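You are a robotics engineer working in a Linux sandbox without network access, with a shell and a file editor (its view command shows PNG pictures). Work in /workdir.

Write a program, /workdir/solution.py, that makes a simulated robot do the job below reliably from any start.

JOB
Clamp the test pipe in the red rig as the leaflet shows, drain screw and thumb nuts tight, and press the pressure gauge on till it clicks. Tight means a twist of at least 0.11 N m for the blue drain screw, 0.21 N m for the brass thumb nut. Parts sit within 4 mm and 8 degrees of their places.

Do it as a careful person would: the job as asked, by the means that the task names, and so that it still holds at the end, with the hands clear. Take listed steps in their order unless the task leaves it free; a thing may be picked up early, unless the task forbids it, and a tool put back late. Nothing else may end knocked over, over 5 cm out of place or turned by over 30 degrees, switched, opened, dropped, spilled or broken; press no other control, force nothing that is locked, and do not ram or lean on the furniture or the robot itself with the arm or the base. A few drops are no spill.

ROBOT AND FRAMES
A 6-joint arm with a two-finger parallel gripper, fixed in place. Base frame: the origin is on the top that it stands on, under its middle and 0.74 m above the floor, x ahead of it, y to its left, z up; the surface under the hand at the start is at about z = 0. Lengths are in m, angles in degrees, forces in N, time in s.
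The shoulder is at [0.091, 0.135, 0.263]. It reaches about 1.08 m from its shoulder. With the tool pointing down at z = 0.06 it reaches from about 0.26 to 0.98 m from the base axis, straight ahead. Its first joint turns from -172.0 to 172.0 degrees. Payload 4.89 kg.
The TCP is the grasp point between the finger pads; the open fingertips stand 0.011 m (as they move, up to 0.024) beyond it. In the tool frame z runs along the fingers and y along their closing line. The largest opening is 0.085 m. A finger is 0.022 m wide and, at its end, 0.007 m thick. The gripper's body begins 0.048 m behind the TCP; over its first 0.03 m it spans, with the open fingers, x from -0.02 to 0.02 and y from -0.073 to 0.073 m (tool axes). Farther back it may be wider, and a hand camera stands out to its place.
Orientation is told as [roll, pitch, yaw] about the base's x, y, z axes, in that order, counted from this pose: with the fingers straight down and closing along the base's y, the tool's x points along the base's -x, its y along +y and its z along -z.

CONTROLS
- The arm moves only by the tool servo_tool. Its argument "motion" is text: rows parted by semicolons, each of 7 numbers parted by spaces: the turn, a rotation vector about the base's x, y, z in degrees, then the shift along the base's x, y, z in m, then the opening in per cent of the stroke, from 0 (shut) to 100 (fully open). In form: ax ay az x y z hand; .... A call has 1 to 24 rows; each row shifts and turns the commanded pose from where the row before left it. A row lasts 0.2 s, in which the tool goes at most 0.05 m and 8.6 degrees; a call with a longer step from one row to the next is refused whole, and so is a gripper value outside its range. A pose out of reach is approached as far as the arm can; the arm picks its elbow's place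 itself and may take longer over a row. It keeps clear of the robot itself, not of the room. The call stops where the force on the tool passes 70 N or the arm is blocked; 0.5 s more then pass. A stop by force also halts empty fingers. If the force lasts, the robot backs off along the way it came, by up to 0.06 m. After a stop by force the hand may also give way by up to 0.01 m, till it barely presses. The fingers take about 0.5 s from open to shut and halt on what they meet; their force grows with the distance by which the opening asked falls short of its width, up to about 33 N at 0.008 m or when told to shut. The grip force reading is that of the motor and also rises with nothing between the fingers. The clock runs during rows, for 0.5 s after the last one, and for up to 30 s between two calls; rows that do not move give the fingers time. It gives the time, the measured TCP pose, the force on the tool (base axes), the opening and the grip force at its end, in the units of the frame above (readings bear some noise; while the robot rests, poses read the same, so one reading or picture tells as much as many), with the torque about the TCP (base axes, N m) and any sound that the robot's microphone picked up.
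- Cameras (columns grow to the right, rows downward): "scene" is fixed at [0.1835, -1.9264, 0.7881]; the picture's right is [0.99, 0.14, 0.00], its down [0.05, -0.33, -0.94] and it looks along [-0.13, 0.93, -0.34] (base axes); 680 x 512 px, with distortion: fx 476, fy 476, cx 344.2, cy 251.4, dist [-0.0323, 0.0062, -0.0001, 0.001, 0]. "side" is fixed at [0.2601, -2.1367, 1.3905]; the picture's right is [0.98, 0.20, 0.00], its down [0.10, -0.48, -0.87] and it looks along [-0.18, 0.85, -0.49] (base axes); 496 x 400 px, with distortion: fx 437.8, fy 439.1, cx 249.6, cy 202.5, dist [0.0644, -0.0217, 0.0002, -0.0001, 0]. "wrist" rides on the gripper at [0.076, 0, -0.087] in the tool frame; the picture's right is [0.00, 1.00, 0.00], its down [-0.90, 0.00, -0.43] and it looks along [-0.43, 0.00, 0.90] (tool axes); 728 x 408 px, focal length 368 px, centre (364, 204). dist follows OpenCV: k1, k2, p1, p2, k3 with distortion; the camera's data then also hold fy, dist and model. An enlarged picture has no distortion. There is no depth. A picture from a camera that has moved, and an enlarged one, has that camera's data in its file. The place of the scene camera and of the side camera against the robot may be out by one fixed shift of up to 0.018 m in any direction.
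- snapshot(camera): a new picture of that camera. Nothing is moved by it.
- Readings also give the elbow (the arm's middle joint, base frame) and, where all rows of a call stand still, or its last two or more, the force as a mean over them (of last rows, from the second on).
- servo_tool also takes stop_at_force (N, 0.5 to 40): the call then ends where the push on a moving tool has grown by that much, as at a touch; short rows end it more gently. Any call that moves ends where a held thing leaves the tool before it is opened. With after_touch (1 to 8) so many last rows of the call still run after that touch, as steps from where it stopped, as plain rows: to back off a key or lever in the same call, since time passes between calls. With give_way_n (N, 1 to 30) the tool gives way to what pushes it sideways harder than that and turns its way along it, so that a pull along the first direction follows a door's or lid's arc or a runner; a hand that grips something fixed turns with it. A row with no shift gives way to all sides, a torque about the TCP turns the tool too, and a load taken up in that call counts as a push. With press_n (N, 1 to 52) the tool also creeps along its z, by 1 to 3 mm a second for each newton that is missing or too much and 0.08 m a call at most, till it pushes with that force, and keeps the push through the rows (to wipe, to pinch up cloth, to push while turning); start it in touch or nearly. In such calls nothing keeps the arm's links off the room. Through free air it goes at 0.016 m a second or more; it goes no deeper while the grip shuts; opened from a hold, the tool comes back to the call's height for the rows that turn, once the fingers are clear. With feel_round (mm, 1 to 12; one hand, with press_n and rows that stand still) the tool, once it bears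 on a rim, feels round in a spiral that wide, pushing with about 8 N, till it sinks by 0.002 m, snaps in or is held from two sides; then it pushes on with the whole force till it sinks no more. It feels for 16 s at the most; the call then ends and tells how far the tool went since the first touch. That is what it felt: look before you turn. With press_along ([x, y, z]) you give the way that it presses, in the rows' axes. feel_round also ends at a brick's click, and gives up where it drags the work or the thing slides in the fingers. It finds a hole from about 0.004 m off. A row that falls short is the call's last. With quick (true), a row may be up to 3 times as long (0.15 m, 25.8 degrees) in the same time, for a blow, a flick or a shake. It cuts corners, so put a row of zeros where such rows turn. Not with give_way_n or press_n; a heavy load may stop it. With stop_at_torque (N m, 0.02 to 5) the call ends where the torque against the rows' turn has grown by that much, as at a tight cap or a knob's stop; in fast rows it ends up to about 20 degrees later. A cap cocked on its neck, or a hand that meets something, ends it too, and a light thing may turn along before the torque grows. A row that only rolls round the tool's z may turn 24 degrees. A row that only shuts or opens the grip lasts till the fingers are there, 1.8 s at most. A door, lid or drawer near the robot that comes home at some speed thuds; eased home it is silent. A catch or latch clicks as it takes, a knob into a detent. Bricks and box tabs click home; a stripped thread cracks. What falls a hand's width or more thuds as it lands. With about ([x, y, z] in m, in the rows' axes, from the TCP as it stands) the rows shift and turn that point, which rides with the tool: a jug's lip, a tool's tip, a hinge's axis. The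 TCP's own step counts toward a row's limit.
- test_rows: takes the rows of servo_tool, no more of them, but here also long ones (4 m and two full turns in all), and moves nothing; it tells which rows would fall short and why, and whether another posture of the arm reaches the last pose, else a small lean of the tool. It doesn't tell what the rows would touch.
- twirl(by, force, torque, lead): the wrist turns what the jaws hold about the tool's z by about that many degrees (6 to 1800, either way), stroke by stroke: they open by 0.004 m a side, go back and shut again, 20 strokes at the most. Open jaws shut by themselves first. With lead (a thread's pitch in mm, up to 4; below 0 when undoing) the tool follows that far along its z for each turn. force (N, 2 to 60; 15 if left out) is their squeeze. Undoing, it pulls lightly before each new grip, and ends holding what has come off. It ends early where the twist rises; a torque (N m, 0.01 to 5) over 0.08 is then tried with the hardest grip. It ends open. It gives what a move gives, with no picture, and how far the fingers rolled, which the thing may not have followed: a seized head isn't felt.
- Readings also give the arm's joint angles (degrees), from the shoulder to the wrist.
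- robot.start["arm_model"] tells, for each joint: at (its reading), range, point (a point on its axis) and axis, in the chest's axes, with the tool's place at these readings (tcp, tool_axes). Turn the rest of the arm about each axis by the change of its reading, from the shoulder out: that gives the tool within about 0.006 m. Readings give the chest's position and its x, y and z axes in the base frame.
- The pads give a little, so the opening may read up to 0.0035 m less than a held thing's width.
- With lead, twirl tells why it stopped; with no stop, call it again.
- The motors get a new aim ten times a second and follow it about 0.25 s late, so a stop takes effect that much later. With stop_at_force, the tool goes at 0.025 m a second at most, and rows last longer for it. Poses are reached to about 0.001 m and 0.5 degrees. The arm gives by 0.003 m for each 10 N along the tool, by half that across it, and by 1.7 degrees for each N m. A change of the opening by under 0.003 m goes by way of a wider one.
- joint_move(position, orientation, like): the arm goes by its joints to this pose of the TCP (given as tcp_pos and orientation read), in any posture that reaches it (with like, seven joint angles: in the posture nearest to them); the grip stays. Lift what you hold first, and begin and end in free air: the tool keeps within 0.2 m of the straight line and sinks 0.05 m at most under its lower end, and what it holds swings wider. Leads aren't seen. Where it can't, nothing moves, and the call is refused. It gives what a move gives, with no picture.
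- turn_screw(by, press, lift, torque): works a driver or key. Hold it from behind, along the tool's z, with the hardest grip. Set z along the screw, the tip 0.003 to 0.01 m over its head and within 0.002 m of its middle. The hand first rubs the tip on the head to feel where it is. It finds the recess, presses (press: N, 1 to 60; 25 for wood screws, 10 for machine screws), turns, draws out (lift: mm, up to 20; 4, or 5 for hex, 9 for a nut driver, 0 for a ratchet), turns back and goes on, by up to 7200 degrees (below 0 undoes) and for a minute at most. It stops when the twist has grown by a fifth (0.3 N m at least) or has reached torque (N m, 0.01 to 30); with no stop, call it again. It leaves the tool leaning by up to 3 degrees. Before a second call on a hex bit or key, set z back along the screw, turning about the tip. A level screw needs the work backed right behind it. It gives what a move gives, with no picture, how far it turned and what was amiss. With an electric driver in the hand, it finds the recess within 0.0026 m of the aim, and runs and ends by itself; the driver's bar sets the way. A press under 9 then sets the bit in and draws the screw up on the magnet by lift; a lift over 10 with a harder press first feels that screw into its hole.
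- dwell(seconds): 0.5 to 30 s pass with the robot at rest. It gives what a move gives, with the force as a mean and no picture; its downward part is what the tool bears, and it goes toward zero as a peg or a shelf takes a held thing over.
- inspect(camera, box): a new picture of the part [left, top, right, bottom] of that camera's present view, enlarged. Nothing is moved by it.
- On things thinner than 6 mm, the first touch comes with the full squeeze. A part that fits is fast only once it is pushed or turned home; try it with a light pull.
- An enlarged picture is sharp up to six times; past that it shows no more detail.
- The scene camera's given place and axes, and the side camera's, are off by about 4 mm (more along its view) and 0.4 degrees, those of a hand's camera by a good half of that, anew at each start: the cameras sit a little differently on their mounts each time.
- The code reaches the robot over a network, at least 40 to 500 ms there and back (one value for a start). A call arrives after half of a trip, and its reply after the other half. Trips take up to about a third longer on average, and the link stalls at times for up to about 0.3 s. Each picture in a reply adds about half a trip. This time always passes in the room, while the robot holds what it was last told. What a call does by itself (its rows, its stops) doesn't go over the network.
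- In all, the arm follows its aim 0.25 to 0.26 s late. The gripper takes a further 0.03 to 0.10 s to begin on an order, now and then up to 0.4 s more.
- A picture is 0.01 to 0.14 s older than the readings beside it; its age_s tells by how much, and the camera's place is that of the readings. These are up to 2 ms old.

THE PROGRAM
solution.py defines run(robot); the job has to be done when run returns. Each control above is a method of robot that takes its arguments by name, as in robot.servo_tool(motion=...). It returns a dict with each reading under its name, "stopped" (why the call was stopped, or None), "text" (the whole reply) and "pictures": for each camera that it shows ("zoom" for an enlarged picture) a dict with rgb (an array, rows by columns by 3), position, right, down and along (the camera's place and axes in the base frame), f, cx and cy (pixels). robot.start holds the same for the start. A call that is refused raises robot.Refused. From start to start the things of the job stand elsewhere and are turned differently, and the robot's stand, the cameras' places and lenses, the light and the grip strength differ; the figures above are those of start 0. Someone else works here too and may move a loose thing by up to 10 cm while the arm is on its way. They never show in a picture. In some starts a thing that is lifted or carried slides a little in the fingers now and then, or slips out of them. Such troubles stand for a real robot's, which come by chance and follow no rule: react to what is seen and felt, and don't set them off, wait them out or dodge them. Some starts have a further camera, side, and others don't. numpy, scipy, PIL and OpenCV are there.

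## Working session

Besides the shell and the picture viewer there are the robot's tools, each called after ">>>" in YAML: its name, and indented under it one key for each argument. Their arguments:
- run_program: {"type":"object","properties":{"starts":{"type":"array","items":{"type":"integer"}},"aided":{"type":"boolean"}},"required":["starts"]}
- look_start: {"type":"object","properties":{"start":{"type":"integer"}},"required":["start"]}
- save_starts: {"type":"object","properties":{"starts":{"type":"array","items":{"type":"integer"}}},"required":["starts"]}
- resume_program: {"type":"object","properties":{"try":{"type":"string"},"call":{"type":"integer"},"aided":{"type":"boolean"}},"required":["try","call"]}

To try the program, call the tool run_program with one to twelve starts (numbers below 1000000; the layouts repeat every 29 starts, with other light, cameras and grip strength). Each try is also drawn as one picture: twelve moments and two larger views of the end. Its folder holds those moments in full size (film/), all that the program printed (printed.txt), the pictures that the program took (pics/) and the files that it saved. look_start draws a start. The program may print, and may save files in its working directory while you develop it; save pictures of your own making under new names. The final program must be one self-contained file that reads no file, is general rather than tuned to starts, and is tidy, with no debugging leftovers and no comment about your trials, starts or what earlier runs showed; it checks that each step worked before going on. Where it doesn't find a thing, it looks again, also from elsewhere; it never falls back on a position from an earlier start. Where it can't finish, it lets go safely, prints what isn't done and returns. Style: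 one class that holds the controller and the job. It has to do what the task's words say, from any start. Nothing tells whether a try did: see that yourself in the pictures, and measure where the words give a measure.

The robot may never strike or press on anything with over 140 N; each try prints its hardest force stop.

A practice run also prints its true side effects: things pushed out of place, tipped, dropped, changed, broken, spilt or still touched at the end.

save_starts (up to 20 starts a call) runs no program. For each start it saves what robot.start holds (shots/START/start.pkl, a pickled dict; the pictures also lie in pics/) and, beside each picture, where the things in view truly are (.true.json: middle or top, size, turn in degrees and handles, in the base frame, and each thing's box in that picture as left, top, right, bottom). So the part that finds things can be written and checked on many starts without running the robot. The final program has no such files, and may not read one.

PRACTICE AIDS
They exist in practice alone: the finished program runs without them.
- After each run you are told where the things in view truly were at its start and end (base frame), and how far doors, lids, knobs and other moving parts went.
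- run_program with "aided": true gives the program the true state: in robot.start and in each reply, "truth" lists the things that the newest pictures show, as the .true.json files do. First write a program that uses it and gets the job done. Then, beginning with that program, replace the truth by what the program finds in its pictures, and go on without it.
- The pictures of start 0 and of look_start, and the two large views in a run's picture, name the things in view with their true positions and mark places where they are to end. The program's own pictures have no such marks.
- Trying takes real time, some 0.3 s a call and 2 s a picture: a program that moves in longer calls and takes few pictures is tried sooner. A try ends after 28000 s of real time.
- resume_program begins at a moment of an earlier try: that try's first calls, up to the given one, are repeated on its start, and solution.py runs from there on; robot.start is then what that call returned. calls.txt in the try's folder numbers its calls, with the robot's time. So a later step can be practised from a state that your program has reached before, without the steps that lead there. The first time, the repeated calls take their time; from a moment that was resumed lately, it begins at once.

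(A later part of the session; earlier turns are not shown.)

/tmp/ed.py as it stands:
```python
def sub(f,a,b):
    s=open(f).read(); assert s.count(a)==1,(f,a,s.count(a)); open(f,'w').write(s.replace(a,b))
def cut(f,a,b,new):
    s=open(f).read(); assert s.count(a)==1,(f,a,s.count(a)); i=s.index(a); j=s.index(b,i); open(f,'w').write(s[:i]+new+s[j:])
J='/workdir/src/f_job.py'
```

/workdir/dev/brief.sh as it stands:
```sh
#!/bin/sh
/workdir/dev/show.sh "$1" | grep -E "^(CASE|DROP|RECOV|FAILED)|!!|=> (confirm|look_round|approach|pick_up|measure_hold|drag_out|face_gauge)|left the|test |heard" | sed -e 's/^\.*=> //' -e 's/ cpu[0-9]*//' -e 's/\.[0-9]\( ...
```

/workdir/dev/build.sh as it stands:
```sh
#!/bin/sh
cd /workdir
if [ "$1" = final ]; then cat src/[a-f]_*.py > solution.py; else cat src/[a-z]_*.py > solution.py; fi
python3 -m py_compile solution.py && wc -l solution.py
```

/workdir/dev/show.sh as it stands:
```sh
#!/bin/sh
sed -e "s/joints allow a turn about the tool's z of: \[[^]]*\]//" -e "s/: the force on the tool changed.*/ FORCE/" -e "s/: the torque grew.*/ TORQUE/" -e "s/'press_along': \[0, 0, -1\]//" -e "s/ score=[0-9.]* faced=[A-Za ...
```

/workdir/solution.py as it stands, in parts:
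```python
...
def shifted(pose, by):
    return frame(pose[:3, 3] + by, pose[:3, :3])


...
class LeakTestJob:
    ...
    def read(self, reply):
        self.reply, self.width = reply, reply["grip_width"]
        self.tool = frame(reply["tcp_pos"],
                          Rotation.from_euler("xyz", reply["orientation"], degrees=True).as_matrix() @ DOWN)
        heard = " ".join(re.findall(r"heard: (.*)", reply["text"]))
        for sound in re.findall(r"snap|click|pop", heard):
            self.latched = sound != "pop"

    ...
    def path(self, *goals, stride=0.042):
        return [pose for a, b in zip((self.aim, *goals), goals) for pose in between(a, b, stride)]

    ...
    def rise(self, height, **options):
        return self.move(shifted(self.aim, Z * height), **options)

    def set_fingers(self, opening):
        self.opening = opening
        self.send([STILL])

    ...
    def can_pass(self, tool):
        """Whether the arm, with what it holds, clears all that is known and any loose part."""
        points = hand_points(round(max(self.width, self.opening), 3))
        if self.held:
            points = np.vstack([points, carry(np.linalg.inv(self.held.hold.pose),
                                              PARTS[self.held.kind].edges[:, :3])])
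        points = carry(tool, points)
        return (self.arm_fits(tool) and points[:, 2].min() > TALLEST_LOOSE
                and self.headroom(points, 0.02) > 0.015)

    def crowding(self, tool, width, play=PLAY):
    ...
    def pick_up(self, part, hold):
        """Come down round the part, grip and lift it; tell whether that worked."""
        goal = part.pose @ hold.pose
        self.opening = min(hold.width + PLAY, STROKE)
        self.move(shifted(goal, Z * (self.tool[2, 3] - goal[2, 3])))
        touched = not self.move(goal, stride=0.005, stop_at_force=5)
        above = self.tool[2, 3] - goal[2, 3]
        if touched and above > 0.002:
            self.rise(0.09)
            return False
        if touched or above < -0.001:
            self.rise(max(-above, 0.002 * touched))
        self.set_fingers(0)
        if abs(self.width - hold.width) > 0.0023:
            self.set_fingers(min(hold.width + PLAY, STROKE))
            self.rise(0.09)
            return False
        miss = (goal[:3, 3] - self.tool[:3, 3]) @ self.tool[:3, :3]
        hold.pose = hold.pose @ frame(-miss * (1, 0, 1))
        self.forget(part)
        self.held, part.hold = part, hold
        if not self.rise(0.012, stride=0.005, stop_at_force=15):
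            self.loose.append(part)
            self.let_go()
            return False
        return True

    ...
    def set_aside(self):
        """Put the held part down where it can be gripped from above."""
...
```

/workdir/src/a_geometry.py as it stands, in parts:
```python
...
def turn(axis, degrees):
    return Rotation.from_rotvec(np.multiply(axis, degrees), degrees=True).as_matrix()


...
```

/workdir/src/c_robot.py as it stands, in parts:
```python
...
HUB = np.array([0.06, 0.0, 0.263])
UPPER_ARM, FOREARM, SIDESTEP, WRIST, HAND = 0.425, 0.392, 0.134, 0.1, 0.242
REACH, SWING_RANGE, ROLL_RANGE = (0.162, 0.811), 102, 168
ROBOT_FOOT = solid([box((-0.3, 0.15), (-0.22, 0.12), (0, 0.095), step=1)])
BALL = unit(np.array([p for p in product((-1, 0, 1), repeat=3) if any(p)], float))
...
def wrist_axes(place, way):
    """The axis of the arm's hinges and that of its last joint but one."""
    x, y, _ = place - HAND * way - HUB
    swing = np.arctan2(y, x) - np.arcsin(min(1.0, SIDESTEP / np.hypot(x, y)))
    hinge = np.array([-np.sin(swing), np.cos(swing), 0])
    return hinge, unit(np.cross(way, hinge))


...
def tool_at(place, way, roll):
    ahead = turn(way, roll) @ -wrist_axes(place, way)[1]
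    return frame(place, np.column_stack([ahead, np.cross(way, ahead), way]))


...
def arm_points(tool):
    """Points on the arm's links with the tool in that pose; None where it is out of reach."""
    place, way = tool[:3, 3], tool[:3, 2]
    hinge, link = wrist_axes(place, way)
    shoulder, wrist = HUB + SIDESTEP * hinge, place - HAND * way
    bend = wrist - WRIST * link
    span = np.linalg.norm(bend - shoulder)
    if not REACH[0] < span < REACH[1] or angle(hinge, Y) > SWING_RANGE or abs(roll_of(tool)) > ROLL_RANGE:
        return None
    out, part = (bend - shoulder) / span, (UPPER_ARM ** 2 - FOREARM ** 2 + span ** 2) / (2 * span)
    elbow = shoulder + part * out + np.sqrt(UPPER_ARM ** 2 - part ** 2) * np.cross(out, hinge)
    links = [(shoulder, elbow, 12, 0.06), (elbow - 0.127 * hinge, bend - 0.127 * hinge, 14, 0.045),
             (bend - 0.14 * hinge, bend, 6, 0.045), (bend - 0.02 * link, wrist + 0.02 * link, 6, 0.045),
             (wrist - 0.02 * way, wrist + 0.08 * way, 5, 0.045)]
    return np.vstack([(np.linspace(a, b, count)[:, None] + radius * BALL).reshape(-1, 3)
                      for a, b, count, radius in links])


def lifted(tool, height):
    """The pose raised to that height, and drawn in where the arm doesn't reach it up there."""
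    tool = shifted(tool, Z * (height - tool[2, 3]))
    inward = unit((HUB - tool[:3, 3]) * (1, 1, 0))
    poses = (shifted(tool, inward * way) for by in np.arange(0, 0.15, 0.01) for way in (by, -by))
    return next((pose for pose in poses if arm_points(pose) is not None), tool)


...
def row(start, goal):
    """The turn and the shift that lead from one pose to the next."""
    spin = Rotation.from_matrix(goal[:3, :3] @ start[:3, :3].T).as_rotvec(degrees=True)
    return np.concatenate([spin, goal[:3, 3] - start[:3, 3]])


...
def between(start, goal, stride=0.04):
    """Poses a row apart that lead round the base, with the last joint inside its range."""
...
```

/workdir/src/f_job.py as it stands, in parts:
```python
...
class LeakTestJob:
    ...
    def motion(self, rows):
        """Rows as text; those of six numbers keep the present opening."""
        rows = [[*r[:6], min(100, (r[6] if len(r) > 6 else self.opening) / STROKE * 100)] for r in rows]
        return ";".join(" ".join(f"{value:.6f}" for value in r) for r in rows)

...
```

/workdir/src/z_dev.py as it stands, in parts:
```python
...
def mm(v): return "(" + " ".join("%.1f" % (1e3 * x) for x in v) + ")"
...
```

View /workdir/view/a.png

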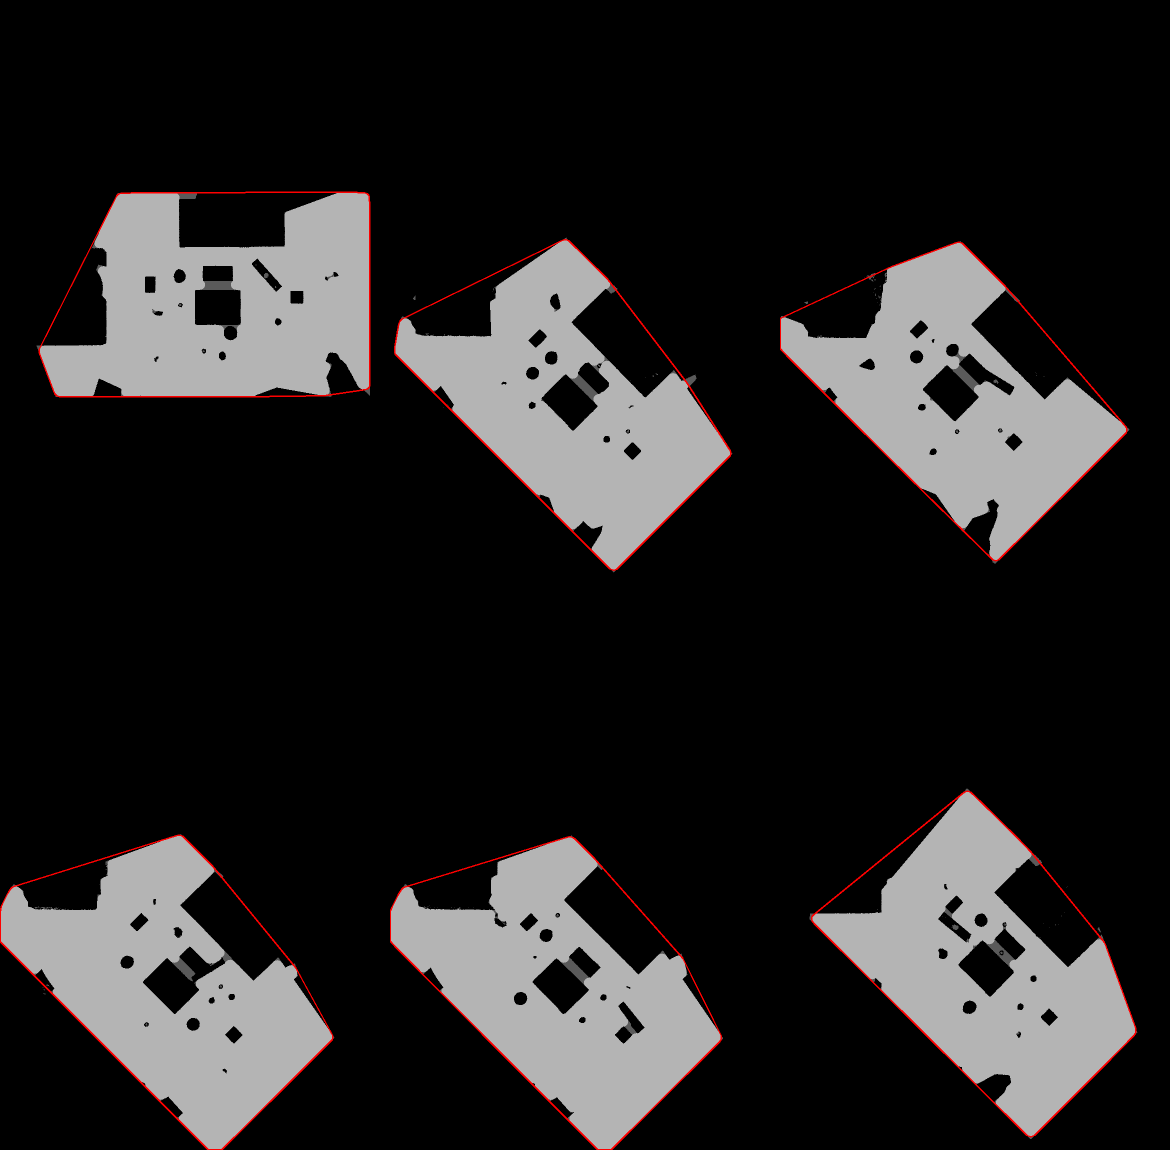

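>>> run_program:
  starts: [18,25,0,3,7,8,9,10,12,13]
  aided: true

```text
start 18: the program ran to its end; ended at 914 s after 411 calls; force stops 0; side effects: none; picture: runs/026_start18/film.png
truly, at the start (base frame, m): black seal middle [0.27, -0.344, 0.01], turned 138.0 degrees; test pipe middle [0.359, -0.076, 0.04], turned 132.0 degrees; orange plug middle [0.346, -0.284, 0.026], turned -146.0 degrees; clamp bar middle [0.513, -0.364, 0.018], turned -45.0 degrees; black washer middle [0.535, -0.314, 0.004], turned -20.0 degrees; black washer middle [0.651, -0.576, 0.004], turned -157.0 degrees; blue drain screw middle [0.161, -0.383, 0.017], turned 12.0 degrees; brass thumb nut middle [0.27, -0.472, 0.008], turned -21.0 degrees; brass thumb nut middle [0.566, -0.607, 0.008], turned 105.0 degrees; pressure gauge middle [0.663, -0.48, 0.039], turned 33.0 degrees; leaflet middle [0.64, -0.225, 0.133], turned -46.0 degrees
truly, at the end (base frame, m): black seal middle [0.431, -0.446, 0.026], turned -28.0 degrees; test pipe middle [0.431, -0.447, 0.064], turned 128.0 degrees; orange plug middle [0.431, -0.446, 0.118], turned -142.0 degrees; clamp bar middle [0.43, -0.445, 0.117], turned -45.0 degrees; black washer middle [0.472, -0.487, 0.127], turned -53.0 degrees; black washer middle [0.39, -0.405, 0.127], turned 175.0 degrees; blue drain screw middle [0.382, -0.495, 0.036], turned -101.0 degrees; brass thumb nut middle [0.39, -0.404, 0.139], turned -65.0 degrees; brass thumb nut middle [0.472, -0.486, 0.139], turned -69.0 degrees; pressure gauge middle [0.431, -0.446, 0.168], turned -45.0 degrees; leaflet middle [0.64, -0.225, 0.133], turned -46.0 degrees
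screw: tight at 0.49 N m
Trying again, as the washer has left the fingers.
nut: tight at 0.29 and 0.30 N m
The pipe is clamped and the gauge is on.
calls 411 pictures 44 t 913.3 cpu 66 MB 323

start 25: the program ran to its end; ended at 946 s after 541 calls; force stops 0; side effects: none; picture: runs/026_start25/film.png
truly, at the start (base frame, m): black seal middle [0.621, -0.182, 0.01], turned 177.0 degrees; test pipe middle [0.328, -0.098, 0.04], turned 155.0 degrees; orange plug middle [0.421, 0.044, 0.026], turned -125.0 degrees; clamp bar middle [0.764, 0.045, 0.006], turned -49.0 degrees; black washer middle [0.514, -0.253, 0.004], turned 86.0 degrees; blue drain screw middle [0.329, -0.28, 0.017], turned -173.0 degrees; brass thumb nut middle [0.81, -0.136, 0.008], turned -26.0 degrees; brass thumb nut middle [0.587, -0.268, 0.008], turned 35.0 degrees; pressure gauge middle [1.009, 0.037, 0.039], turned 120.0 degrees; leaflet middle [0.627, 0.255, 0.133], turned 0.0 degrees
truly, at the end (base frame, m): black seal middle [0.57, -0.06, 0.026], turned 44.0 degrees; test pipe middle [0.57, -0.061, 0.064], turned -137.0 degrees; orange plug middle [0.57, -0.061, 0.118], turned -146.0 degrees; clamp bar middle [0.569, -0.061, 0.117], turned 0.0 degrees; blue drain screw middle [0.57, -0.13, 0.036], turned 78.0 degrees; brass thumb nut middle [0.628, -0.06, 0.14], turned -160.0 degrees; brass thumb nut middle [0.512, -0.06, 0.139], turned -61.0 degrees; pressure gauge middle [0.57, -0.061, 0.168], turned 0.0 degrees; leaflet middle [0.627, 0.255, 0.133], turned 0.0 degrees
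screw: tight at 0.18 N m
Trying again, as the nut has left the fingers.
nut: tight at 0.30 and 0.29 N m
The pipe is clamped and the gauge is on.
calls 541 pictures 61 t 945.9 cpu 82 MB 346

start 0: the program ran to its end; ended at 875 s after 432 calls; force stops 0; side effects: none; picture: runs/026_start0/film.png
truly, at the start (base frame, m): black seal middle [0.482, -0.085, 0.01], turned 178.0 degrees; test pipe middle [0.278, -0.362, 0.04], turned 131.0 degrees; orange plug middle [0.398, -0.292, 0.026], turned -21.0 degrees; clamp bar middle [0.635, -0.387, 0.013], turned 168.0 degrees; black washer middle [0.485, -0.25, 0.004], turned -61.0 degrees; black washer middle [0.502, -0.174, 0.004], turned -147.0 degrees; blue drain screw middle [0.229, -0.3, 0.017], turned -132.0 degrees; brass thumb nut middle [0.768, -0.567, 0.008], turned -175.0 degrees; brass thumb nut middle [0.529, -0.561, 0.008], turned -74.0 degrees; pressure gauge middle [0.679, -0.514, 0.039], turned 79.0 degrees
truly, at the end (base frame, m): black seal middle [0.467, -0.411, 0.026], turned -38.0 degrees; test pipe middle [0.466, -0.411, 0.064], turned 150.0 degrees; orange plug middle [0.466, -0.41, 0.118], turned -27.0 degrees; clamp bar middle [0.466, -0.41, 0.117], turned 135.0 degrees; blue drain screw middle [0.417, -0.46, 0.036], turned 173.0 degrees; brass thumb nut middle [0.508, -0.451, 0.139], turned -13.0 degrees; brass thumb nut middle [0.426, -0.369, 0.139], turned -172.0 degrees; pressure gauge middle [0.466, -0.41, 0.168], turned -45.0 degrees; leaflet middle [0.748, -0.231, 0.133], turned -45.0 degrees
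screw: tight at 0.26 N m
Trying again, as the pipe has left the fingers.
nut: tight at 0.26 and 0.29 N m
The pipe is clamped and the gauge is on.
calls 432 pictures 44 t 874.5 cpu 68 MB 330

start 3: the program ran to its end; ended at 1090 s after 513 calls; force stops 0; side effects: none; picture: runs/026_start3/film.png
truly, at the start (base frame, m): black seal middle [0.432, -0.194, 0.01], turned -109.0 degrees; test pipe middle [0.337, -0.229, 0.04], turned -156.0 degrees; orange plug middle [0.297, -0.398, 0.026], turned -106.0 degrees; clamp bar middle [0.431, -0.451, 0.006], turned 174.0 degrees; black washer middle [0.741, -0.209, 0.004], turned -132.0 degrees; black washer middle [0.799, -0.33, 0.004], turned -102.0 degrees; blue drain screw middle [0.215, -0.269, 0.017], turned 125.0 degrees; brass thumb nut middle [0.629, -0.232, 0.008], turned -2.0 degrees; brass thumb nut middle [0.855, -0.214, 0.008], turned 29.0 degrees; pressure gauge middle [0.728, -0.367, 0.039], turned -171.0 degrees; leaflet middle [0.501, -0.014, 0.133], turned 3.0 degrees
truly, at the end (base frame, m): black seal middle [0.52, -0.311, 0.026], turned -172.0 degrees; test pipe middle [0.52, -0.311, 0.064], turned -35.0 degrees; orange plug middle [0.52, -0.312, 0.118], turned -103.0 degrees; clamp bar middle [0.521, -0.311, 0.117], turned 180.0 degrees; black washer middle [0.577, -0.311, 0.128], turned -156.0 degrees; black washer middle [0.462, -0.311, 0.127], turned 153.0 degrees; blue drain screw middle [0.52, -0.38, 0.036], turned 34.0 degrees; brass thumb nut middle [0.462, -0.31, 0.139], turned -120.0 degrees; brass thumb nut middle [0.578, -0.31, 0.139], turned 107.0 degrees; pressure gauge middle [0.52, -0.312, 0.168], turned 0.0 degrees; leaflet middle [0.501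, -0.014, 0.133], turned 3.0 degrees
screw: tight at 0.40 N m
Trying again, as the pipe has left the fingers.
Trying again, as the washer has left the fingers.
Trying again, as the nut has left the fingers.
Trying again, as the nut has left the fingers.
nut: tight at 0.29 and 0.53 N m
The pipe is clamped and the gauge is on.
calls 513 pictures 59 t 1090.2 cpu 97 MB 343

start 7: the program ran to its end; ended at 749 s after 400 calls; force stops 0; side effects: none; picture: runs/026_start7/film.png
truly, at the start (base frame, m): black seal middle [0.2, -0.47, 0.01], turned -4.0 degrees; test pipe middle [0.296, -0.598, 0.04], turned 5.0 degrees; orange plug middle [0.375, -0.309, 0.026], turned -44.0 degrees; clamp bar middle [0.343, -0.106, 0.006], turned -171.0 degrees; black washer middle [0.612, -0.506, 0.004], turned -44.0 degrees; black washer middle [0.368, -0.667, 0.004], turned -159.0 degrees; blue drain screw middle [0.296, -0.287, 0.017], turned -98.0 degrees; brass thumb nut middle [0.621, -0.589, 0.008], turned -12.0 degrees; brass thumb nut middle [0.498, -0.624, 0.008], turned -103.0 degrees; pressure gauge middle [0.46, -0.575, 0.039], turned -164.0 degrees
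truly, at the end (base frame, m): black seal middle [0.396, -0.481, 0.026], turned -157.0 degrees; test pipe middle [0.396, -0.48, 0.064], turned 38.0 degrees; orange plug middle [0.396, -0.48, 0.118], turned -49.0 degrees; clamp bar middle [0.395, -0.48, 0.118], turned 135.0 degrees; black washer middle [0.355, -0.439, 0.128], turned -89.0 degrees; black washer middle [0.437, -0.521, 0.128], turned -144.0 degrees; blue drain screw middle [0.347, -0.53, 0.036], turned 169.0 degrees; brass thumb nut middle [0.437, -0.522, 0.14], turned 146.0 degrees; brass thumb nut middle [0.355, -0.44, 0.14], turned -43.0 degrees; pressure gauge middle [0.396, -0.48, 0.169], turned -45.0 degrees; leaflet middle [0.626, -0.275, 0.133], turned -47.0 degrees
screw: tight at 0.18 N m
nut: tight at 0.28 and 0.40 N m
The pipe is clamped and the gauge is on.
calls 400 pictures 48 t 748.5 cpu 64 MB 309

start 8: the program ran to its end; ended at 519 s after 550 calls; force stops 0; side effects: leak pipe is still touched; picture: runs/026_start8/film.png
truly, at the start (base frame, m): black seal middle [0.34, 0.011, 0.01], turned -50.0 degrees; test pipe middle [0.166, 0.283, 0.04], turned -110.0 degrees; orange plug middle [0.571, 0.317, 0.026], turned 65.0 degrees; clamp bar middle [0.5, 0.509, 0.006], turned -175.0 degrees; black washer middle [0.4, 0.58, 0.004], turned 106.0 degrees; black washer middle [0.255, 0.412, 0.004], turned -33.0 degrees; blue drain screw middle [0.225, 0.241, 0.017], turned 12.0 degrees; brass thumb nut middle [0.676, 0.409, 0.008], turned -55.0 degrees; brass thumb nut middle [0.356, 0.531, 0.008], turned 24.0 degrees; pressure gauge middle [0.739, 0.588, 0.039], turned -14.0 degrees; leaflet middle [0.185, 0.551, 0.133], turned 45.0 degrees
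truly, at the end (base frame, m): black seal middle [0.41, 0.325, 0.026], turned -94.0 degrees; test pipe middle [0.166, 0.283, 0.052], turned -109.0 degrees; orange plug middle [0.571, 0.317, 0.026], turned 65.0 degrees; clamp bar middle [0.5, 0.509, 0.006], turned -175.0 degrees; black washer middle [0.4, 0.58, 0.004], turned 106.0 degrees; black washer middle [0.255, 0.412, 0.004], turned -33.0 degrees; blue drain screw middle [0.46, 0.276, 0.036], turned -143.0 degrees; brass thumb nut middle [0.676, 0.409, 0.008], turned -55.0 degrees; brass thumb nut middle [0.356, 0.531, 0.008], turned 24.0 degrees; pressure gauge middle [0.739, 0.588, 0.039], turned -14.0 degrees; leaflet middle [0.185, 0.551, 0.133], turned 45.0 degrees
screw: tight at 0.17 N m
Trying again, as there is no way to bring the pipe to the rig.
Trying again, as there is no way to bring the pipe to the rig.
Trying again, as there is no way to bring the pipe to the rig.
Trying again, as there is no way to bring the pipe to the rig.
Stopped, as there is no way to bring the pipe to the rig. Not done: pipe, plug, bar, washer, nut, gauge.
Trying again, as there is no room to put the pipe down.
The hand is not clear, as there is no room to put the pipe down.
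calls 550 pictures 16 t 288.4 cpu 73 MB 309

start 9: the program ran to its end; ended at 849 s after 410 calls; force stops 0; side effects: none; picture: runs/026_start9/film.png
truly, at the start (base frame, m): black seal middle [0.405, -0.154, 0.01], turned -23.0 degrees; test pipe middle [0.303, -0.27, 0.04], turned 140.0 degrees; orange plug middle [0.439, -0.302, 0.026], turned 141.0 degrees; clamp bar middle [0.65, -0.438, 0.006], turned 142.0 degrees; black washer middle [0.498, -0.346, 0.004], turned -66.0 degrees; black washer middle [0.662, -0.359, 0.004], turned 159.0 degrees; blue drain screw middle [0.392, 0.062, 0.017], turned -5.0 degrees; brass thumb nut middle [0.79, -0.251, 0.008], turned 9.0 degrees; brass thumb nut middle [0.864, -0.377, 0.008], turned 31.0 degrees; pressure gauge middle [0.612, -0.496, 0.039], turned -15.0 degrees; leaflet middle [0.726, 0.034, 0.133], turned -52.0 degrees
truly, at the end (base frame, m): black seal middle [0.573, -0.234, 0.026], turned -147.0 degrees; test pipe middle [0.573, -0.233, 0.064], turned 150.0 degrees; orange plug middle [0.573, -0.233, 0.118], turned 156.0 degrees; clamp bar middle [0.572, -0.233, 0.117], turned 135.0 degrees; black washer middle [0.613, -0.275, 0.127], turned -141.0 degrees; black washer middle [0.531, -0.193, 0.127], turned 136.0 degrees; blue drain screw middle [0.523, -0.283, 0.036], turned -166.0 degrees; brass thumb nut middle [0.532, -0.192, 0.139], turned -69.0 degrees; brass thumb nut middle [0.614, -0.274, 0.139], turned -144.0 degrees; pressure gauge middle [0.573, -0.233, 0.168], turned -45.0 degrees; leaflet middle [0.726, 0.034, 0.133], turned -52.0 degrees
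screw: tight at 0.19 N m
nut: tight at 0.26 and 0.32 N m
The pipe is clamped and the gauge is on.
calls 410 pictures 42 t 848.5 cpu 58 MB 310

start 10: the program ran to its end; ended at 961 s after 592 calls; force stops 0; side effects: none; picture: runs/026_start10/film.png
truly, at the start (base frame, m): black seal middle [0.394, -0.237, 0.01], turned -68.0 degrees; test pipe middle [0.342, -0.056, 0.04], turned 41.0 degrees; orange plug middle [0.382, -0.127, 0.026], turned 140.0 degrees; clamp bar middle [0.473, -0.378, 0.006], turned 111.0 degrees; black washer middle [0.857, -0.507, 0.004], turned 111.0 degrees; black washer middle [0.495, -0.105, 0.004], turned 57.0 degrees; blue drain screw middle [0.561, -0.008, 0.017], turned -97.0 degrees; brass thumb nut middle [0.821, -0.251, 0.008], turned 71.0 degrees; brass thumb nut middle [0.865, -0.376, 0.008], turned -60.0 degrees; pressure gauge middle [0.738, -0.382, 0.039], turned -135.0 degrees
truly, at the end (base frame, m): black seal middle [0.573, -0.234, 0.026], turned -133.0 degrees; test pipe middle [0.573, -0.234, 0.064], turned 8.0 degrees; orange plug middle [0.573, -0.234, 0.118], turned 146.0 degrees; clamp bar middle [0.573, -0.234, 0.117], turned 135.0 degrees; black washer middle [0.613, -0.275, 0.127], turned 41.0 degrees; black washer middle [0.531, -0.192, 0.127], turned 28.0 degrees; blue drain screw middle [0.523, -0.283, 0.036], turned 121.0 degrees; brass thumb nut middle [0.614, -0.274, 0.139], turned 101.0 degrees; brass thumb nut middle [0.532, -0.192, 0.139], turned 175.0 degrees; pressure gauge middle [0.573, -0.233, 0.168], turned -45.0 degrees; leaflet middle [0.819, -0.016, 0.133], turned -45.0 degrees
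screw: tight at 0.16 N m
Trying again, as the washer has left the fingers.
Trying again, as the nut has left the fingers.
nut: tight at 0.26 and 0.30 N m
The pipe is clamped and the gauge is on.
calls 592 pictures 50 t 960.7 cpu 69 MB 336

start 12: the program ran to its end; ended at 795 s after 432 calls; force stops 0; side effects: none; picture: runs/026_start12/film.png
truly, at the start (base frame, m): black seal middle [0.125, -0.424, 0.01], turned -155.0 degrees; test pipe middle [0.091, -0.288, 0.04], turned 153.0 degrees; orange plug middle [0.241, -0.271, 0.026], turned -8.0 degrees; clamp bar middle [0.41, -0.361, 0.017], turned 173.0 degrees; black washer middle [0.364, -0.687, 0.004], turned 160.0 degrees; black washer middle [0.589, -0.497, 0.004], turned -27.0 degrees; blue drain screw middle [0.291, -0.214, 0.017], turned 158.0 degrees; brass thumb nut middle [0.244, -0.376, 0.008], turned 50.0 degrees; brass thumb nut middle [0.519, -0.527, 0.008], turned 105.0 degrees; pressure gauge middle [0.443, -0.612, 0.039], turned 120.0 degrees; leaflet middle [0.506, -0.208, 0.133], turned -46.0 degrees
truly, at the end (base frame, m): black seal middle [0.325, -0.481, 0.026], turned 60.0 degrees; test pipe middle [0.325, -0.481, 0.064], turned 7.0 degrees; orange plug middle [0.325, -0.482, 0.118], turned 138.0 degrees; clamp bar middle [0.325, -0.481, 0.117], turned 135.0 degrees; black washer middle [0.284, -0.44, 0.127], turned 138.0 degrees; black washer middle [0.366, -0.522, 0.128], turned -61.0 degrees; blue drain screw middle [0.276, -0.53, 0.036], turned -20.0 degrees; brass thumb nut middle [0.366, -0.522, 0.14], turned -108.0 degrees; brass thumb nut middle [0.284, -0.44, 0.139], turned -92.0 degrees; pressure gauge middle [0.325, -0.481, 0.168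], turned -44.0 degrees; leaflet middle [0.506, -0.208, 0.133], turned -46.0 degrees
screw: tight at 0.19 N m
nut: tight at 0.27 and 0.28 N m
The pipe is clamped and the gauge is on.
calls 432 pictures 43 t 795.4 cpu 61 MB 310

start 13: the program ran to its end; ended at 741 s after 390 calls; force stops 0; side effects: none; picture: runs/026_start13/film.png
truly, at the start (base frame, m): black seal middle [0.443, -0.086, 0.01], turned -110.0 degrees; test pipe middle [0.313, -0.155, 0.04], turned 162.0 degrees; orange plug middle [0.566, -0.021, 0.026], turned -49.0 degrees; clamp bar middle [0.736, -0.334, 0.006], turned 51.0 degrees; black washer middle [0.911, -0.368, 0.004], turned 64.0 degrees; black washer middle [0.648, -0.406, 0.004], turned -56.0 degrees; blue drain screw middle [0.528, 0.04, 0.017], turned 11.0 degrees; brass thumb nut middle [0.716, -0.263, 0.008], turned -142.0 degrees; brass thumb nut middle [0.674, -0.082, 0.008], turned 96.0 degrees; pressure gauge middle [0.624, -0.335, 0.039], turned 145.0 degrees; leaflet middle [0.789, -0.002, 0.133], turned -46.0 degrees
truly, at the end (base frame, m): black seal middle [0.573, -0.233, 0.026], turned 117.0 degrees; test pipe middle [0.573, -0.232, 0.064], turned 156.0 degrees; orange plug middle [0.574, -0.233, 0.118], turned -67.0 degrees; clamp bar middle [0.573, -0.233, 0.118], turned -45.0 degrees; black washer middle [0.614, -0.274, 0.128], turned 59.0 degrees; black washer middle [0.532, -0.192, 0.128], turned 9.0 degrees; blue drain screw middle [0.523, -0.283, 0.036], turned -147.0 degrees; brass thumb nut middle [0.532, -0.192, 0.14], turned -31.0 degrees; brass thumb nut middle [0.614, -0.274, 0.14], turned 174.0 degrees; pressure gauge middle [0.574, -0.233, 0.169], turned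 -45.0 degrees; leaflet middle [0.789, -0.002, 0.133], turned -46.0 degrees
screw: tight at 0.20 N m
nut: tight at 0.26 and 0.35 N m
The pipe is clamped and the gauge is on.
calls 390 pictures 44 t 741.0 cpu 58 MB 305
```

```bash
cd /workdir; dev/show.sh runs/026_start8/log.txt | sed -n '/fit_part {pipe}/,$p' | head -32 | cut -c1-330; for s in 18 25 0 3 7 9 10 12 13; do echo $s feel $(grep -c feel_round runs/026_start$s/log.txt) ease $(grep -c "give_way_n': 2" runs/026_start$s/log.txt) tests $(grep -c " test " runs/026_start$s/log.txt) pickfail $(grep -c "pick_up False" runs/026_start$s/log.txt) aside $(grep -c "set_aside" runs/026_start$s/log.txt); done
```

```text
fit_part {pipe}
.fetch pipe [36] 0
..approach {pipe (165.9 282.4 0.0)y-3 t0.0} [36] 0 [0]
 #121 t277 servo12 (165.1 282.0 140.6) o [0.0 0.0 107.2] j -64.0 F [-0.2 -0.2 0.0] T [0.01 0.02 -0.01] w85.3 g0
..=> approach {(0.0 0.0 69.3)y-70 t180.0 width=0.049 lean=0.000 offset=0 cost=0.002} direct cpu28
..confirm {pipe (165.9 282.4 0.0)y-3 t0.0}
 #122 look 15 confirm
..=> confirm True {pipe (166.1 281.8 -0.0)y-2 t0.0} TRUE [((166.0 283.0 0.0) -110.0 0)] cpu28
..approach {pipe (166.1 281.8 -0.0)y-2 t0.0} [36] 0 [0]
..=> approach {(0.0 0.0 69.3)y-70 t180.0 width=0.049 lean=0.000 offset=0 cost=0.004} direct cpu29
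..pick_up {pipe (166.1 281.8 -0.0)y-2 t0.0} {(0.0 0.0 69.3)y-70 t180.0 width=0.049 lean=0.000 offset=0 cost=0.004}
 #124 t281 servo1 (166.3 281.5 141.1) o [-0.1 0.0 108.2] j -65.3 F [0.9 0.7 0.6] T [0.01 0.01 0.01] w62.4 g0
 #125 t285 servo15 {stop_at_force: 5} (165.9 282.4 69.6) o [0.0 0.0 108.2] j -65.0 F [0.1 -0.5 -0.3] T [0.01 0.02 0.01] w62.4 g0
 #126 t287 servo1 (166.3 282.7 69.3) o [0.0 0.0 108.2] j -65.1 F [-0.26 -0.49 1.73] T [0.0 0.0 0.01] w48.0 g40
 #127 t288 servo3 {stop_at_force: 15} (165.7 282.5 81.0) u11.7 o [0.1 0.0 108.2] j -65.1 F [-0.7 -0.4 -3.4] T [-0.01 -0.02 0.01] w48.0 g39
..=> pick_up True cpu29
.feed {pipe}
 #128 test would fall short: row 4 5 6 (row 4: the arm would meet the robots body; short by 0.015 m and 0.0 degrees; another posture of the arm reaches the last pose)
 #129 test would fall short: row 3 4 5 6 (row 3: the arm would meet the robots body; short by 0.038 m and 0.0 degrees; another posture of the arm reaches the last pose)
 #130 test would fall short: row 2 3 4 5 6 (row 2: the arm would meet the robots body; short by 0.022 m and 0.0 degrees; another posture of the arm reaches the last pose)
 #131 test would fall short: row 3 4 5 6 7 8 (row 3: the arm would meet the robots body; short by 0.046 m and 0.0 degrees; another posture of the arm reaches the last pose)
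 #132 test would fall short: row 3 4 5 6 7 8 9 (row 3: the arm would meet the robots body; short by 0.041 m and 0.0 degrees; another posture of the arm reaches the last pose)
 #133 test would fall short: row 2 3 4 5 6 7 8 9 (row 2: the arm would meet the robots body; short by 0.022 m and 0.0 degrees; another posture of the arm reaches the last pose)
 #134 test would fall short: row 3 4 5 6 7 8 9 10 11 (row 3: the arm would meet the robots body; short by 0.048 m and 0.0 degrees; another posture of the arm reaches the last pose)
 #135 test would fall short: row 3 4 5 6 7 8 9 10 11 12 (row 3: the arm would meet the robots body; short by 0.043 m and 0.0 degrees; another posture of the arm reaches the last pose)
 #136 test would fall short: row 2 3 4 5 6 7 8 9 10 11 12 (row 2: the arm would meet the robots body; short by 0.024 m and 0.0 degrees; another posture of the arm reaches the last pose)
 #137 test would fall short: row 3 4 5 6 7 8 9 10 11 12 13 14 (row 3: the arm would meet the robots body; short by 0.049 m and 0.0 degrees; another posture of the arm reaches the last pose)
 #138 test would fall short: row 3 4 5 6 7 8 9 10 11 12 13 14 (row 3: the arm would meet the robots body; short by 0.046 m and 0.0 degrees; another posture of the arm reaches the last pose)
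 #139 test would fall short: row 2 3 4 5 6 7 8 9 10 11 12 13 14 (row 2: the arm would meet the robots body; short by 0.024 m and 0.0 degrees; another posture of the arm reaches the last pose)
 #140 test would fall short: row 3 4 5 6 7 8 9 10 11 12 13 14 15 (row 3: the arm would meet the robots body; short by 0.05 m and 0.0 degrees; another posture of the arm reaches the last pose)
..!! feed RuntimeError(there is no way to bring the pipe to the rig)
.!! fit_part RuntimeError(there is no way to bring the pipe to the rig)
18 feel 0 ease 1 tests 0 pickfail 0 aside 0
25 feel 0 ease 3 tests 0 pickfail 1 aside 4
0 feel 0 ease 3 tests 0 pickfail 0 aside 0
3 feel 0 ease 4 tests 0 pickfail 1 aside 1
7 feel 0 ease 4 tests 0 pickfail 0 aside 1
9 feel 0 ease 1 tests 0 pickfail 0 aside 0
10 feel 0 ease 3 tests 0 pickfail 0 aside 0
12 feel 0 ease 6 tests 0 pickfail 0 aside 1
13 feel 0 ease 2 tests 0 pickfail 0 aside 1
```

```bash
cd /workdir && cat >> src/z_dev.py <<'E'
def body_test(self):
    def terms(tool):
        place, way = tool[:3, 3], tool[:3, 2]
        hinge, link = wrist_axes(place, way)
        shoulder, wrist = HUB + SIDESTEP * hinge, place - HAND * way
        bend = wrist - WRIST * link; span = np.linalg.norm(bend - shoulder)
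        out, part = (bend - shoulder) / span, (UPPER_ARM ** 2 - FOREARM ** 2 + span ** 2) / (2 * span)
        elbow = shoulder + part * out + np.sqrt(UPPER_ARM ** 2 - part ** 2) * np.cross(out, hinge)
        return "span%.0f lean%.0f elbow%s" % (span * 1e3, np.degrees(np.arcsin((elbow - shoulder) @ np.cross(hinge, Z) / UPPER_ARM)), mm(elbow))
    for swing in range(-100, 101, 20):
        out = []
        for r in (0.27, 0.3, 0.34):
            def at(r, z): return tool_at(turn(Z, swing) @ [r, SIDESTEP, z] + HUB * (1, 1, 0), -Z, 0)
            way = between(self.aim, at(0.5, 0.15))
            poses = [self.aim, *way[::-int(np.ceil(len(way) / 4))][::-1], at(r, 0.15)]; n = len(poses) - 1
            zs = np.arange(0.07, 0.44, 0.02); poses += [at(r, z) for z in zs]
            text = self.robot.test_rows(motion=self.motion([row(a, b) for a, b in zip(poses, poses[1:])]))["text"]
            short = [int(v) for v in re.findall(r"\d+", "".join(re.findall(r"would fall short: ([^(]*)", text)))]
            out.append("ok" if not short else "%s z%.2f %s %s" % ("EARLY" * (short[0] <= n), poses[short[0]][2, 3], terms(poses[short[0]]), re.findall(r"the arm would meet ([^;]*)", text)[:1]))
        print(swing, " | ".join(out))
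MODE = "body"
E
dev/build.sh
```

```text
1668 solution.py
```

>>> run_program:
  starts: [8]
  aided: true

```text
start 8: the program ran to its end; ended at 15 s after 33 calls; force stops 0; side effects: none; picture: runs/027_start8/film.png
truly, at the start (base frame, m): black seal middle [0.34, 0.011, 0.01], turned -50.0 degrees; test pipe middle [0.166, 0.283, 0.04], turned -110.0 degrees; orange plug middle [0.571, 0.317, 0.026], turned 65.0 degrees; clamp bar middle [0.5, 0.509, 0.006], turned -175.0 degrees; black washer middle [0.4, 0.58, 0.004], turned 106.0 degrees; black washer middle [0.255, 0.412, 0.004], turned -33.0 degrees; blue drain screw middle [0.225, 0.241, 0.017], turned 12.0 degrees; brass thumb nut middle [0.676, 0.409, 0.008], turned -55.0 degrees; brass thumb nut middle [0.356, 0.531, 0.008], turned 24.0 degrees; pressure gauge middle [0.739, 0.588, 0.039], turned -14.0 degrees; leaflet middle [0.185, 0.551, 0.133], turned 45.0 degrees
truly, at the end (base frame, m): black seal middle [0.34, 0.011, 0.01], turned -50.0 degrees; test pipe middle [0.166, 0.283, 0.04], turned -110.0 degrees; orange plug middle [0.571, 0.317, 0.026], turned 65.0 degrees; clamp bar middle [0.5, 0.509, 0.006], turned -175.0 degrees; black washer middle [0.4, 0.58, 0.004], turned 106.0 degrees; black washer middle [0.255, 0.412, 0.004], turned -33.0 degrees; blue drain screw middle [0.225, 0.241, 0.017], turned 12.0 degrees; brass thumb nut middle [0.676, 0.409, 0.008], turned -55.0 degrees; brass thumb nut middle [0.356, 0.531, 0.008], turned 24.0 degrees; pressure gauge middle [0.739, 0.588, 0.039], turned -14.0 degrees; leaflet middle [0.185, 0.551, 0.133], turned 45.0 degrees
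-100 ok | ok | ok
-80 ok | ok | ok
-60 ok | ok | ok
-40 ok | ok | ok
-20 ok | ok | ok
0 ok | ok | ok
20 ok | ok | ok
40  z0.19 span240 lean-20 elbow(-139.4 7.6 661.5) ["the robot's body"] |  z0.23 span289 lean-20 elbow(-134.9 11.4 663.6) ["the robot's body"] |  z0.33 span391 lean-19 elbow(-134.2 12.0 663.9) ["the robot's body"]
60  z0.17 span226 lean-17 elbow(-119.1 -42.2 668.9) ["the robot's body"] |  z0.21 span275 lean-17 elbow(-119.4 -42.7 668.7) ["the robot's body"] |  z0.27 span346 lean-16 elbow(-115.1 -35.4 671.2) ["the robot's body"]
80  z0.23 span269 lean-25 elbow(-103.3 -154.3 647.8) ["the robot's body"] |  z0.31 span351 lean-25 elbow(-103.2 -154.1 648.0) ["the robot's body"] | ok
100 ok | ok | ok
calls 33 pictures 0 t 0.0 cpu 1 MB 116
```

```bash
cd /workdir && for s in 3 10 25; do echo "== $s"; dev/show.sh runs/026_start$s/log.txt | grep -B4 "the held thing left" | grep -v "^--" | cut -c1-190; done; dev/brief.sh runs/026_start25/log.txt | sed -n '/left the/,$p' | head -50
```

```text
== 3
 #134 t300 servo1 (337.3 -230.7 68.9) o [0.1 0.2 -60.3] j -1.4 F [-0.2 -0.12 0.28] T [0.0 -0.02 0.0] w48.2 g43
 #135 t301 servo3 {stop_at_force: 15} (337.8 -230.5 80.5) u11.6 o [0.0 0.2 -60.3] j -1.2 F [-0.3 -0.1 -3.2] T [0.02 0.05 -0.01] w48.2 g42
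..=> pick_up True cpu35
.feed {pipe}
 #137 t304 servo17 (381.6 -255.2 245.7) u176.8 o [-0.1 0.2 -51.4] j -6.0 F [0.1 -0.2 0.5] T [0.02 0.06 0.02] w0.0 g27 heard: thud stopped in row 10: the held thing left the tool; the command
 #223 t476 servo1 (741.6 -209.6 26.1) o [0.1 -0.1 18.7] j -46.7 F [0.21 -0.03 -0.13] T [0.01 0.0 0.0] w21.9 g42
 #224 t477 servo3 {stop_at_force: 15} (741.2 -209.6 38.4) u12.3 o [0.1 0.0 18.7] j -46.7 F [0.4 1.7 -1.0] T [-0.01 0.01 0.01] w21.9 g43
..=> pick_up True cpu57
.feed {washer}
 #226 t481 servo20 (638.9 -266.7 196.5) u170.4 o [0.1 -0.4 -6.8] j -30.1 F [-0.6 0.8 -0.6] T [-0.05 -0.01 -0.01] w0.2 g35 heard: thud stopped in row 13: the held thing left the tool; the com
 #273 t575 servo1 (855.0 -214.9 27.5) o [0.1 0.1 -50.3] j 25.8 F [-0.28 -0.06 -0.12] T [-0.01 0.0 -0.02] w29.2 g43
 #274 t577 servo3 {stop_at_force: 15} (854.4 -214.9 39.8) u12.3 o [0.1 0.2 -50.3] j 25.8 F [0.6 -0.5 -1.0] T [0.0 -0.02 -0.01] w29.2 g43
..=> pick_up True cpu71
.feed {nut}
 #276 t581 servo24 (751.1 -266.1 198.6) u171.1 o [0.0 -0.3 -8.0] j -23.5 F [-0.2 -0.6 -0.2] T [-0.02 -0.01 0.02] w0.0 g33 heard: thud stopped in row 15: the held thing left the tool; the com
 #333 t722 servo1 (822.2 -239.1 27.4) o [0.0 -0.2 -99.9] j 72.9 F [-0.51 0.09 1.5] T [0.02 0.02 0.0] w29.4 g43
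 #334 t723 servo3 {stop_at_force: 15} (822.2 -238.1 38.5) u11.1 o [0.0 -0.2 -99.9] j 73.0 F [-0.2 0.4 0.0] T [-0.01 0.02 0.02] w29.4 g42
..=> pick_up True cpu86
.feed {nut}
 #336 t726 servo24 (819.3 -240.8 199.1) u171.7 o [-0.2 -0.3 -97.8] j 70.6 F [0.4 0.2 -0.4] T [-0.03 0.03 0.02] w0.1 g33 stopped in row 9: the held thing left the tool; the commanded pose is 
== 10
 #178 t320 servo1 (854.8 -504.9 29.6) o [-0.1 -9.9 -50.2] j 10.0 F [-0.33 -0.02 0.44] T [0.0 0.0 -0.02] w21.2 g24
 #179 t322 servo3 {stop_at_force: 15} (854.6 -504.8 39.5) u9.9 o [-0.1 -9.9 -50.2] j 10.0 F [0.5 -0.2 -1.0] T [0.05 0.0 0.0] w21.2 g24
..=> pick_up True cpu41
.feed {washer}
 #181 t324 servo21 (856.3 -502.0 205.2) u175.6 o [-0.1 -10.0 -50.2] j 10.1 F [0.4 0.1 -0.4] T [0.02 0.0 -0.03] w0.1 g19 stopped in row 8: the held thing left the tool; the commanded pose is 
 #230 t403 servo1 (820.7 -250.2 28.4) o [-0.1 -0.1 -20.1] j -7.7 F [-0.04 0.04 0.18] T [0.03 0.01 -0.04] w30.0 g24
 #231 t404 servo3 {stop_at_force: 15} (820.8 -249.1 41.1) u12.7 o [-0.1 -0.2 -20.1] j -7.6 F [-0.7 -0.3 0.4] T [-0.05 0.04 0.0] w30.0 g24
..=> pick_up True cpu52
.feed {nut}
 #233 t407 servo24 (783.8 -245.7 202.3) u173.9 o [-0.2 -0.2 -1.4] j -27.4 F [-0.1 0.3 0.5] T [-0.02 -0.02 0.01] w0.2 g20 heard: thud stopped in row 12: the held thing left the tool; the comm
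== 25
..!! feed RuntimeError(the nut has left the fingers)
.!! fit_part RuntimeError(the nut has left the fingers)
look_round None {nut (749 -107 0)y-0 t0.0}[0 179] TRUE [((749 -106 0) 117 0) ((512 -60 134) -167 0)]
hold width=0.030 lean=0.000 cost=0.074} direct
confirm True {nut (749 -107 -0)y-1 t0.0} TRUE [((749 -106 0) 117 0) ((512 -60 134) -167 0)]
hold width=0.030 lean=0.000 cost=0.001} direct
pick_up True
measure_hold None in tool (0 0 28) tilt 0 was (0 -0 28) base (629 -59 172)y-170 t0 TRUE [((630 -60 172) -53 0) ((512 -60 134) -167 0)]
face_gauge None {gauge (1009 36 0)y118 t0.0}
hold width=0.024 lean=30.000 cost=5.136} aside
confirm True {gauge (1009 36 0)y121 t0.0} TRUE [((1009 37 0) 120 0)]
hold width=0.024 lean=30.000 cost=5.113} aside
pick_up True
measure_hold None in tool (26 0 55) tilt -30 was (26 -0 55) base (758 49 95)y160 t0 TRUE [((759 49 94) 160 0)]
hold width=0.024 lean=0.000 cost=0.001} direct
confirm True {gauge (761 49 0)y160 t0.0} TRUE [((760 50 0) 160 0)]
hold width=0.024 lean=0.000 cost=0.000} direct
pick_up True
measure_hold None in tool (-0 0 65) tilt -0 was (-0 -0 63) base (570 -63 164)y0 t0 TRUE [((571 -63 166) 0 0)]
 #535 t941 heard: snap
```

```bash
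cd /workdir && export OMP_NUM_THREADS=1 && python3 - <<'E'
exec(open('/tmp/ed.py').read())
Z='/workdir/src/z_dev.py'; C='/workdir/src/c_robot.py'
s=open(Z).read(); s=s[:s.index('def body_test')]; open(Z,'w').write(s)
sub(C,'''ROBOT_FOOT =''','''MAST, MAST_ROOM = np.array([-0.225, -0.095]), 0.143
ROBOT_FOOT =''')
sub(C,'''    links = [(shoulder''','''    if np.linalg.norm(elbow[:2] - MAST) < MAST_ROOM:
        return None
    links = [(shoulder''')
cut(J,'''        if self.held:
            self.set_aside()
        self.set_fingers(min''','''        self.set_fingers(min''','''        try:
            if self.held:
                self.set_aside()
        except RuntimeError:
            self.rise(-self.tool[2, 3], stride=0.005, stop_at_force=4)
        self.held = None
''')
E
dev/build.sh; grep -n "^MODE" solution.py; python3 - <<'E'
import sys; sys.path.insert(0,'/workdir/dev')
from lib import *
t=tool_at(np.array([0.166,0.282,0.069]),-Z,-65)
for z in (0.069,0.12,0.169,0.2,0.25,0.3,0.4): print(z,arm_points(shifted(t,Z*(z-0.069))) is not None, lifted(t,z)[:3,3])
E
```

```text
1654 solution.py
1627:MODE = "job"
0.069 True [0.166 0.282 0.069]
0.12 True [0.166 0.282 0.12 ]
0.169 True [0.166 0.282 0.169]
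0.2 False [0.1766 0.3101 0.2   ]
0.25 False [0.1871 0.3382 0.25  ]
0.3 False [0.1941 0.3569 0.3   ]
0.4 False [0.2012 0.3756 0.4   ]
```

```bash
cd /workdir && sed -i 's/-0.095\]), 0.143/-0.095]), 0.158/' src/c_robot.py && dev/build.sh
```

```text
1654 solution.py
```

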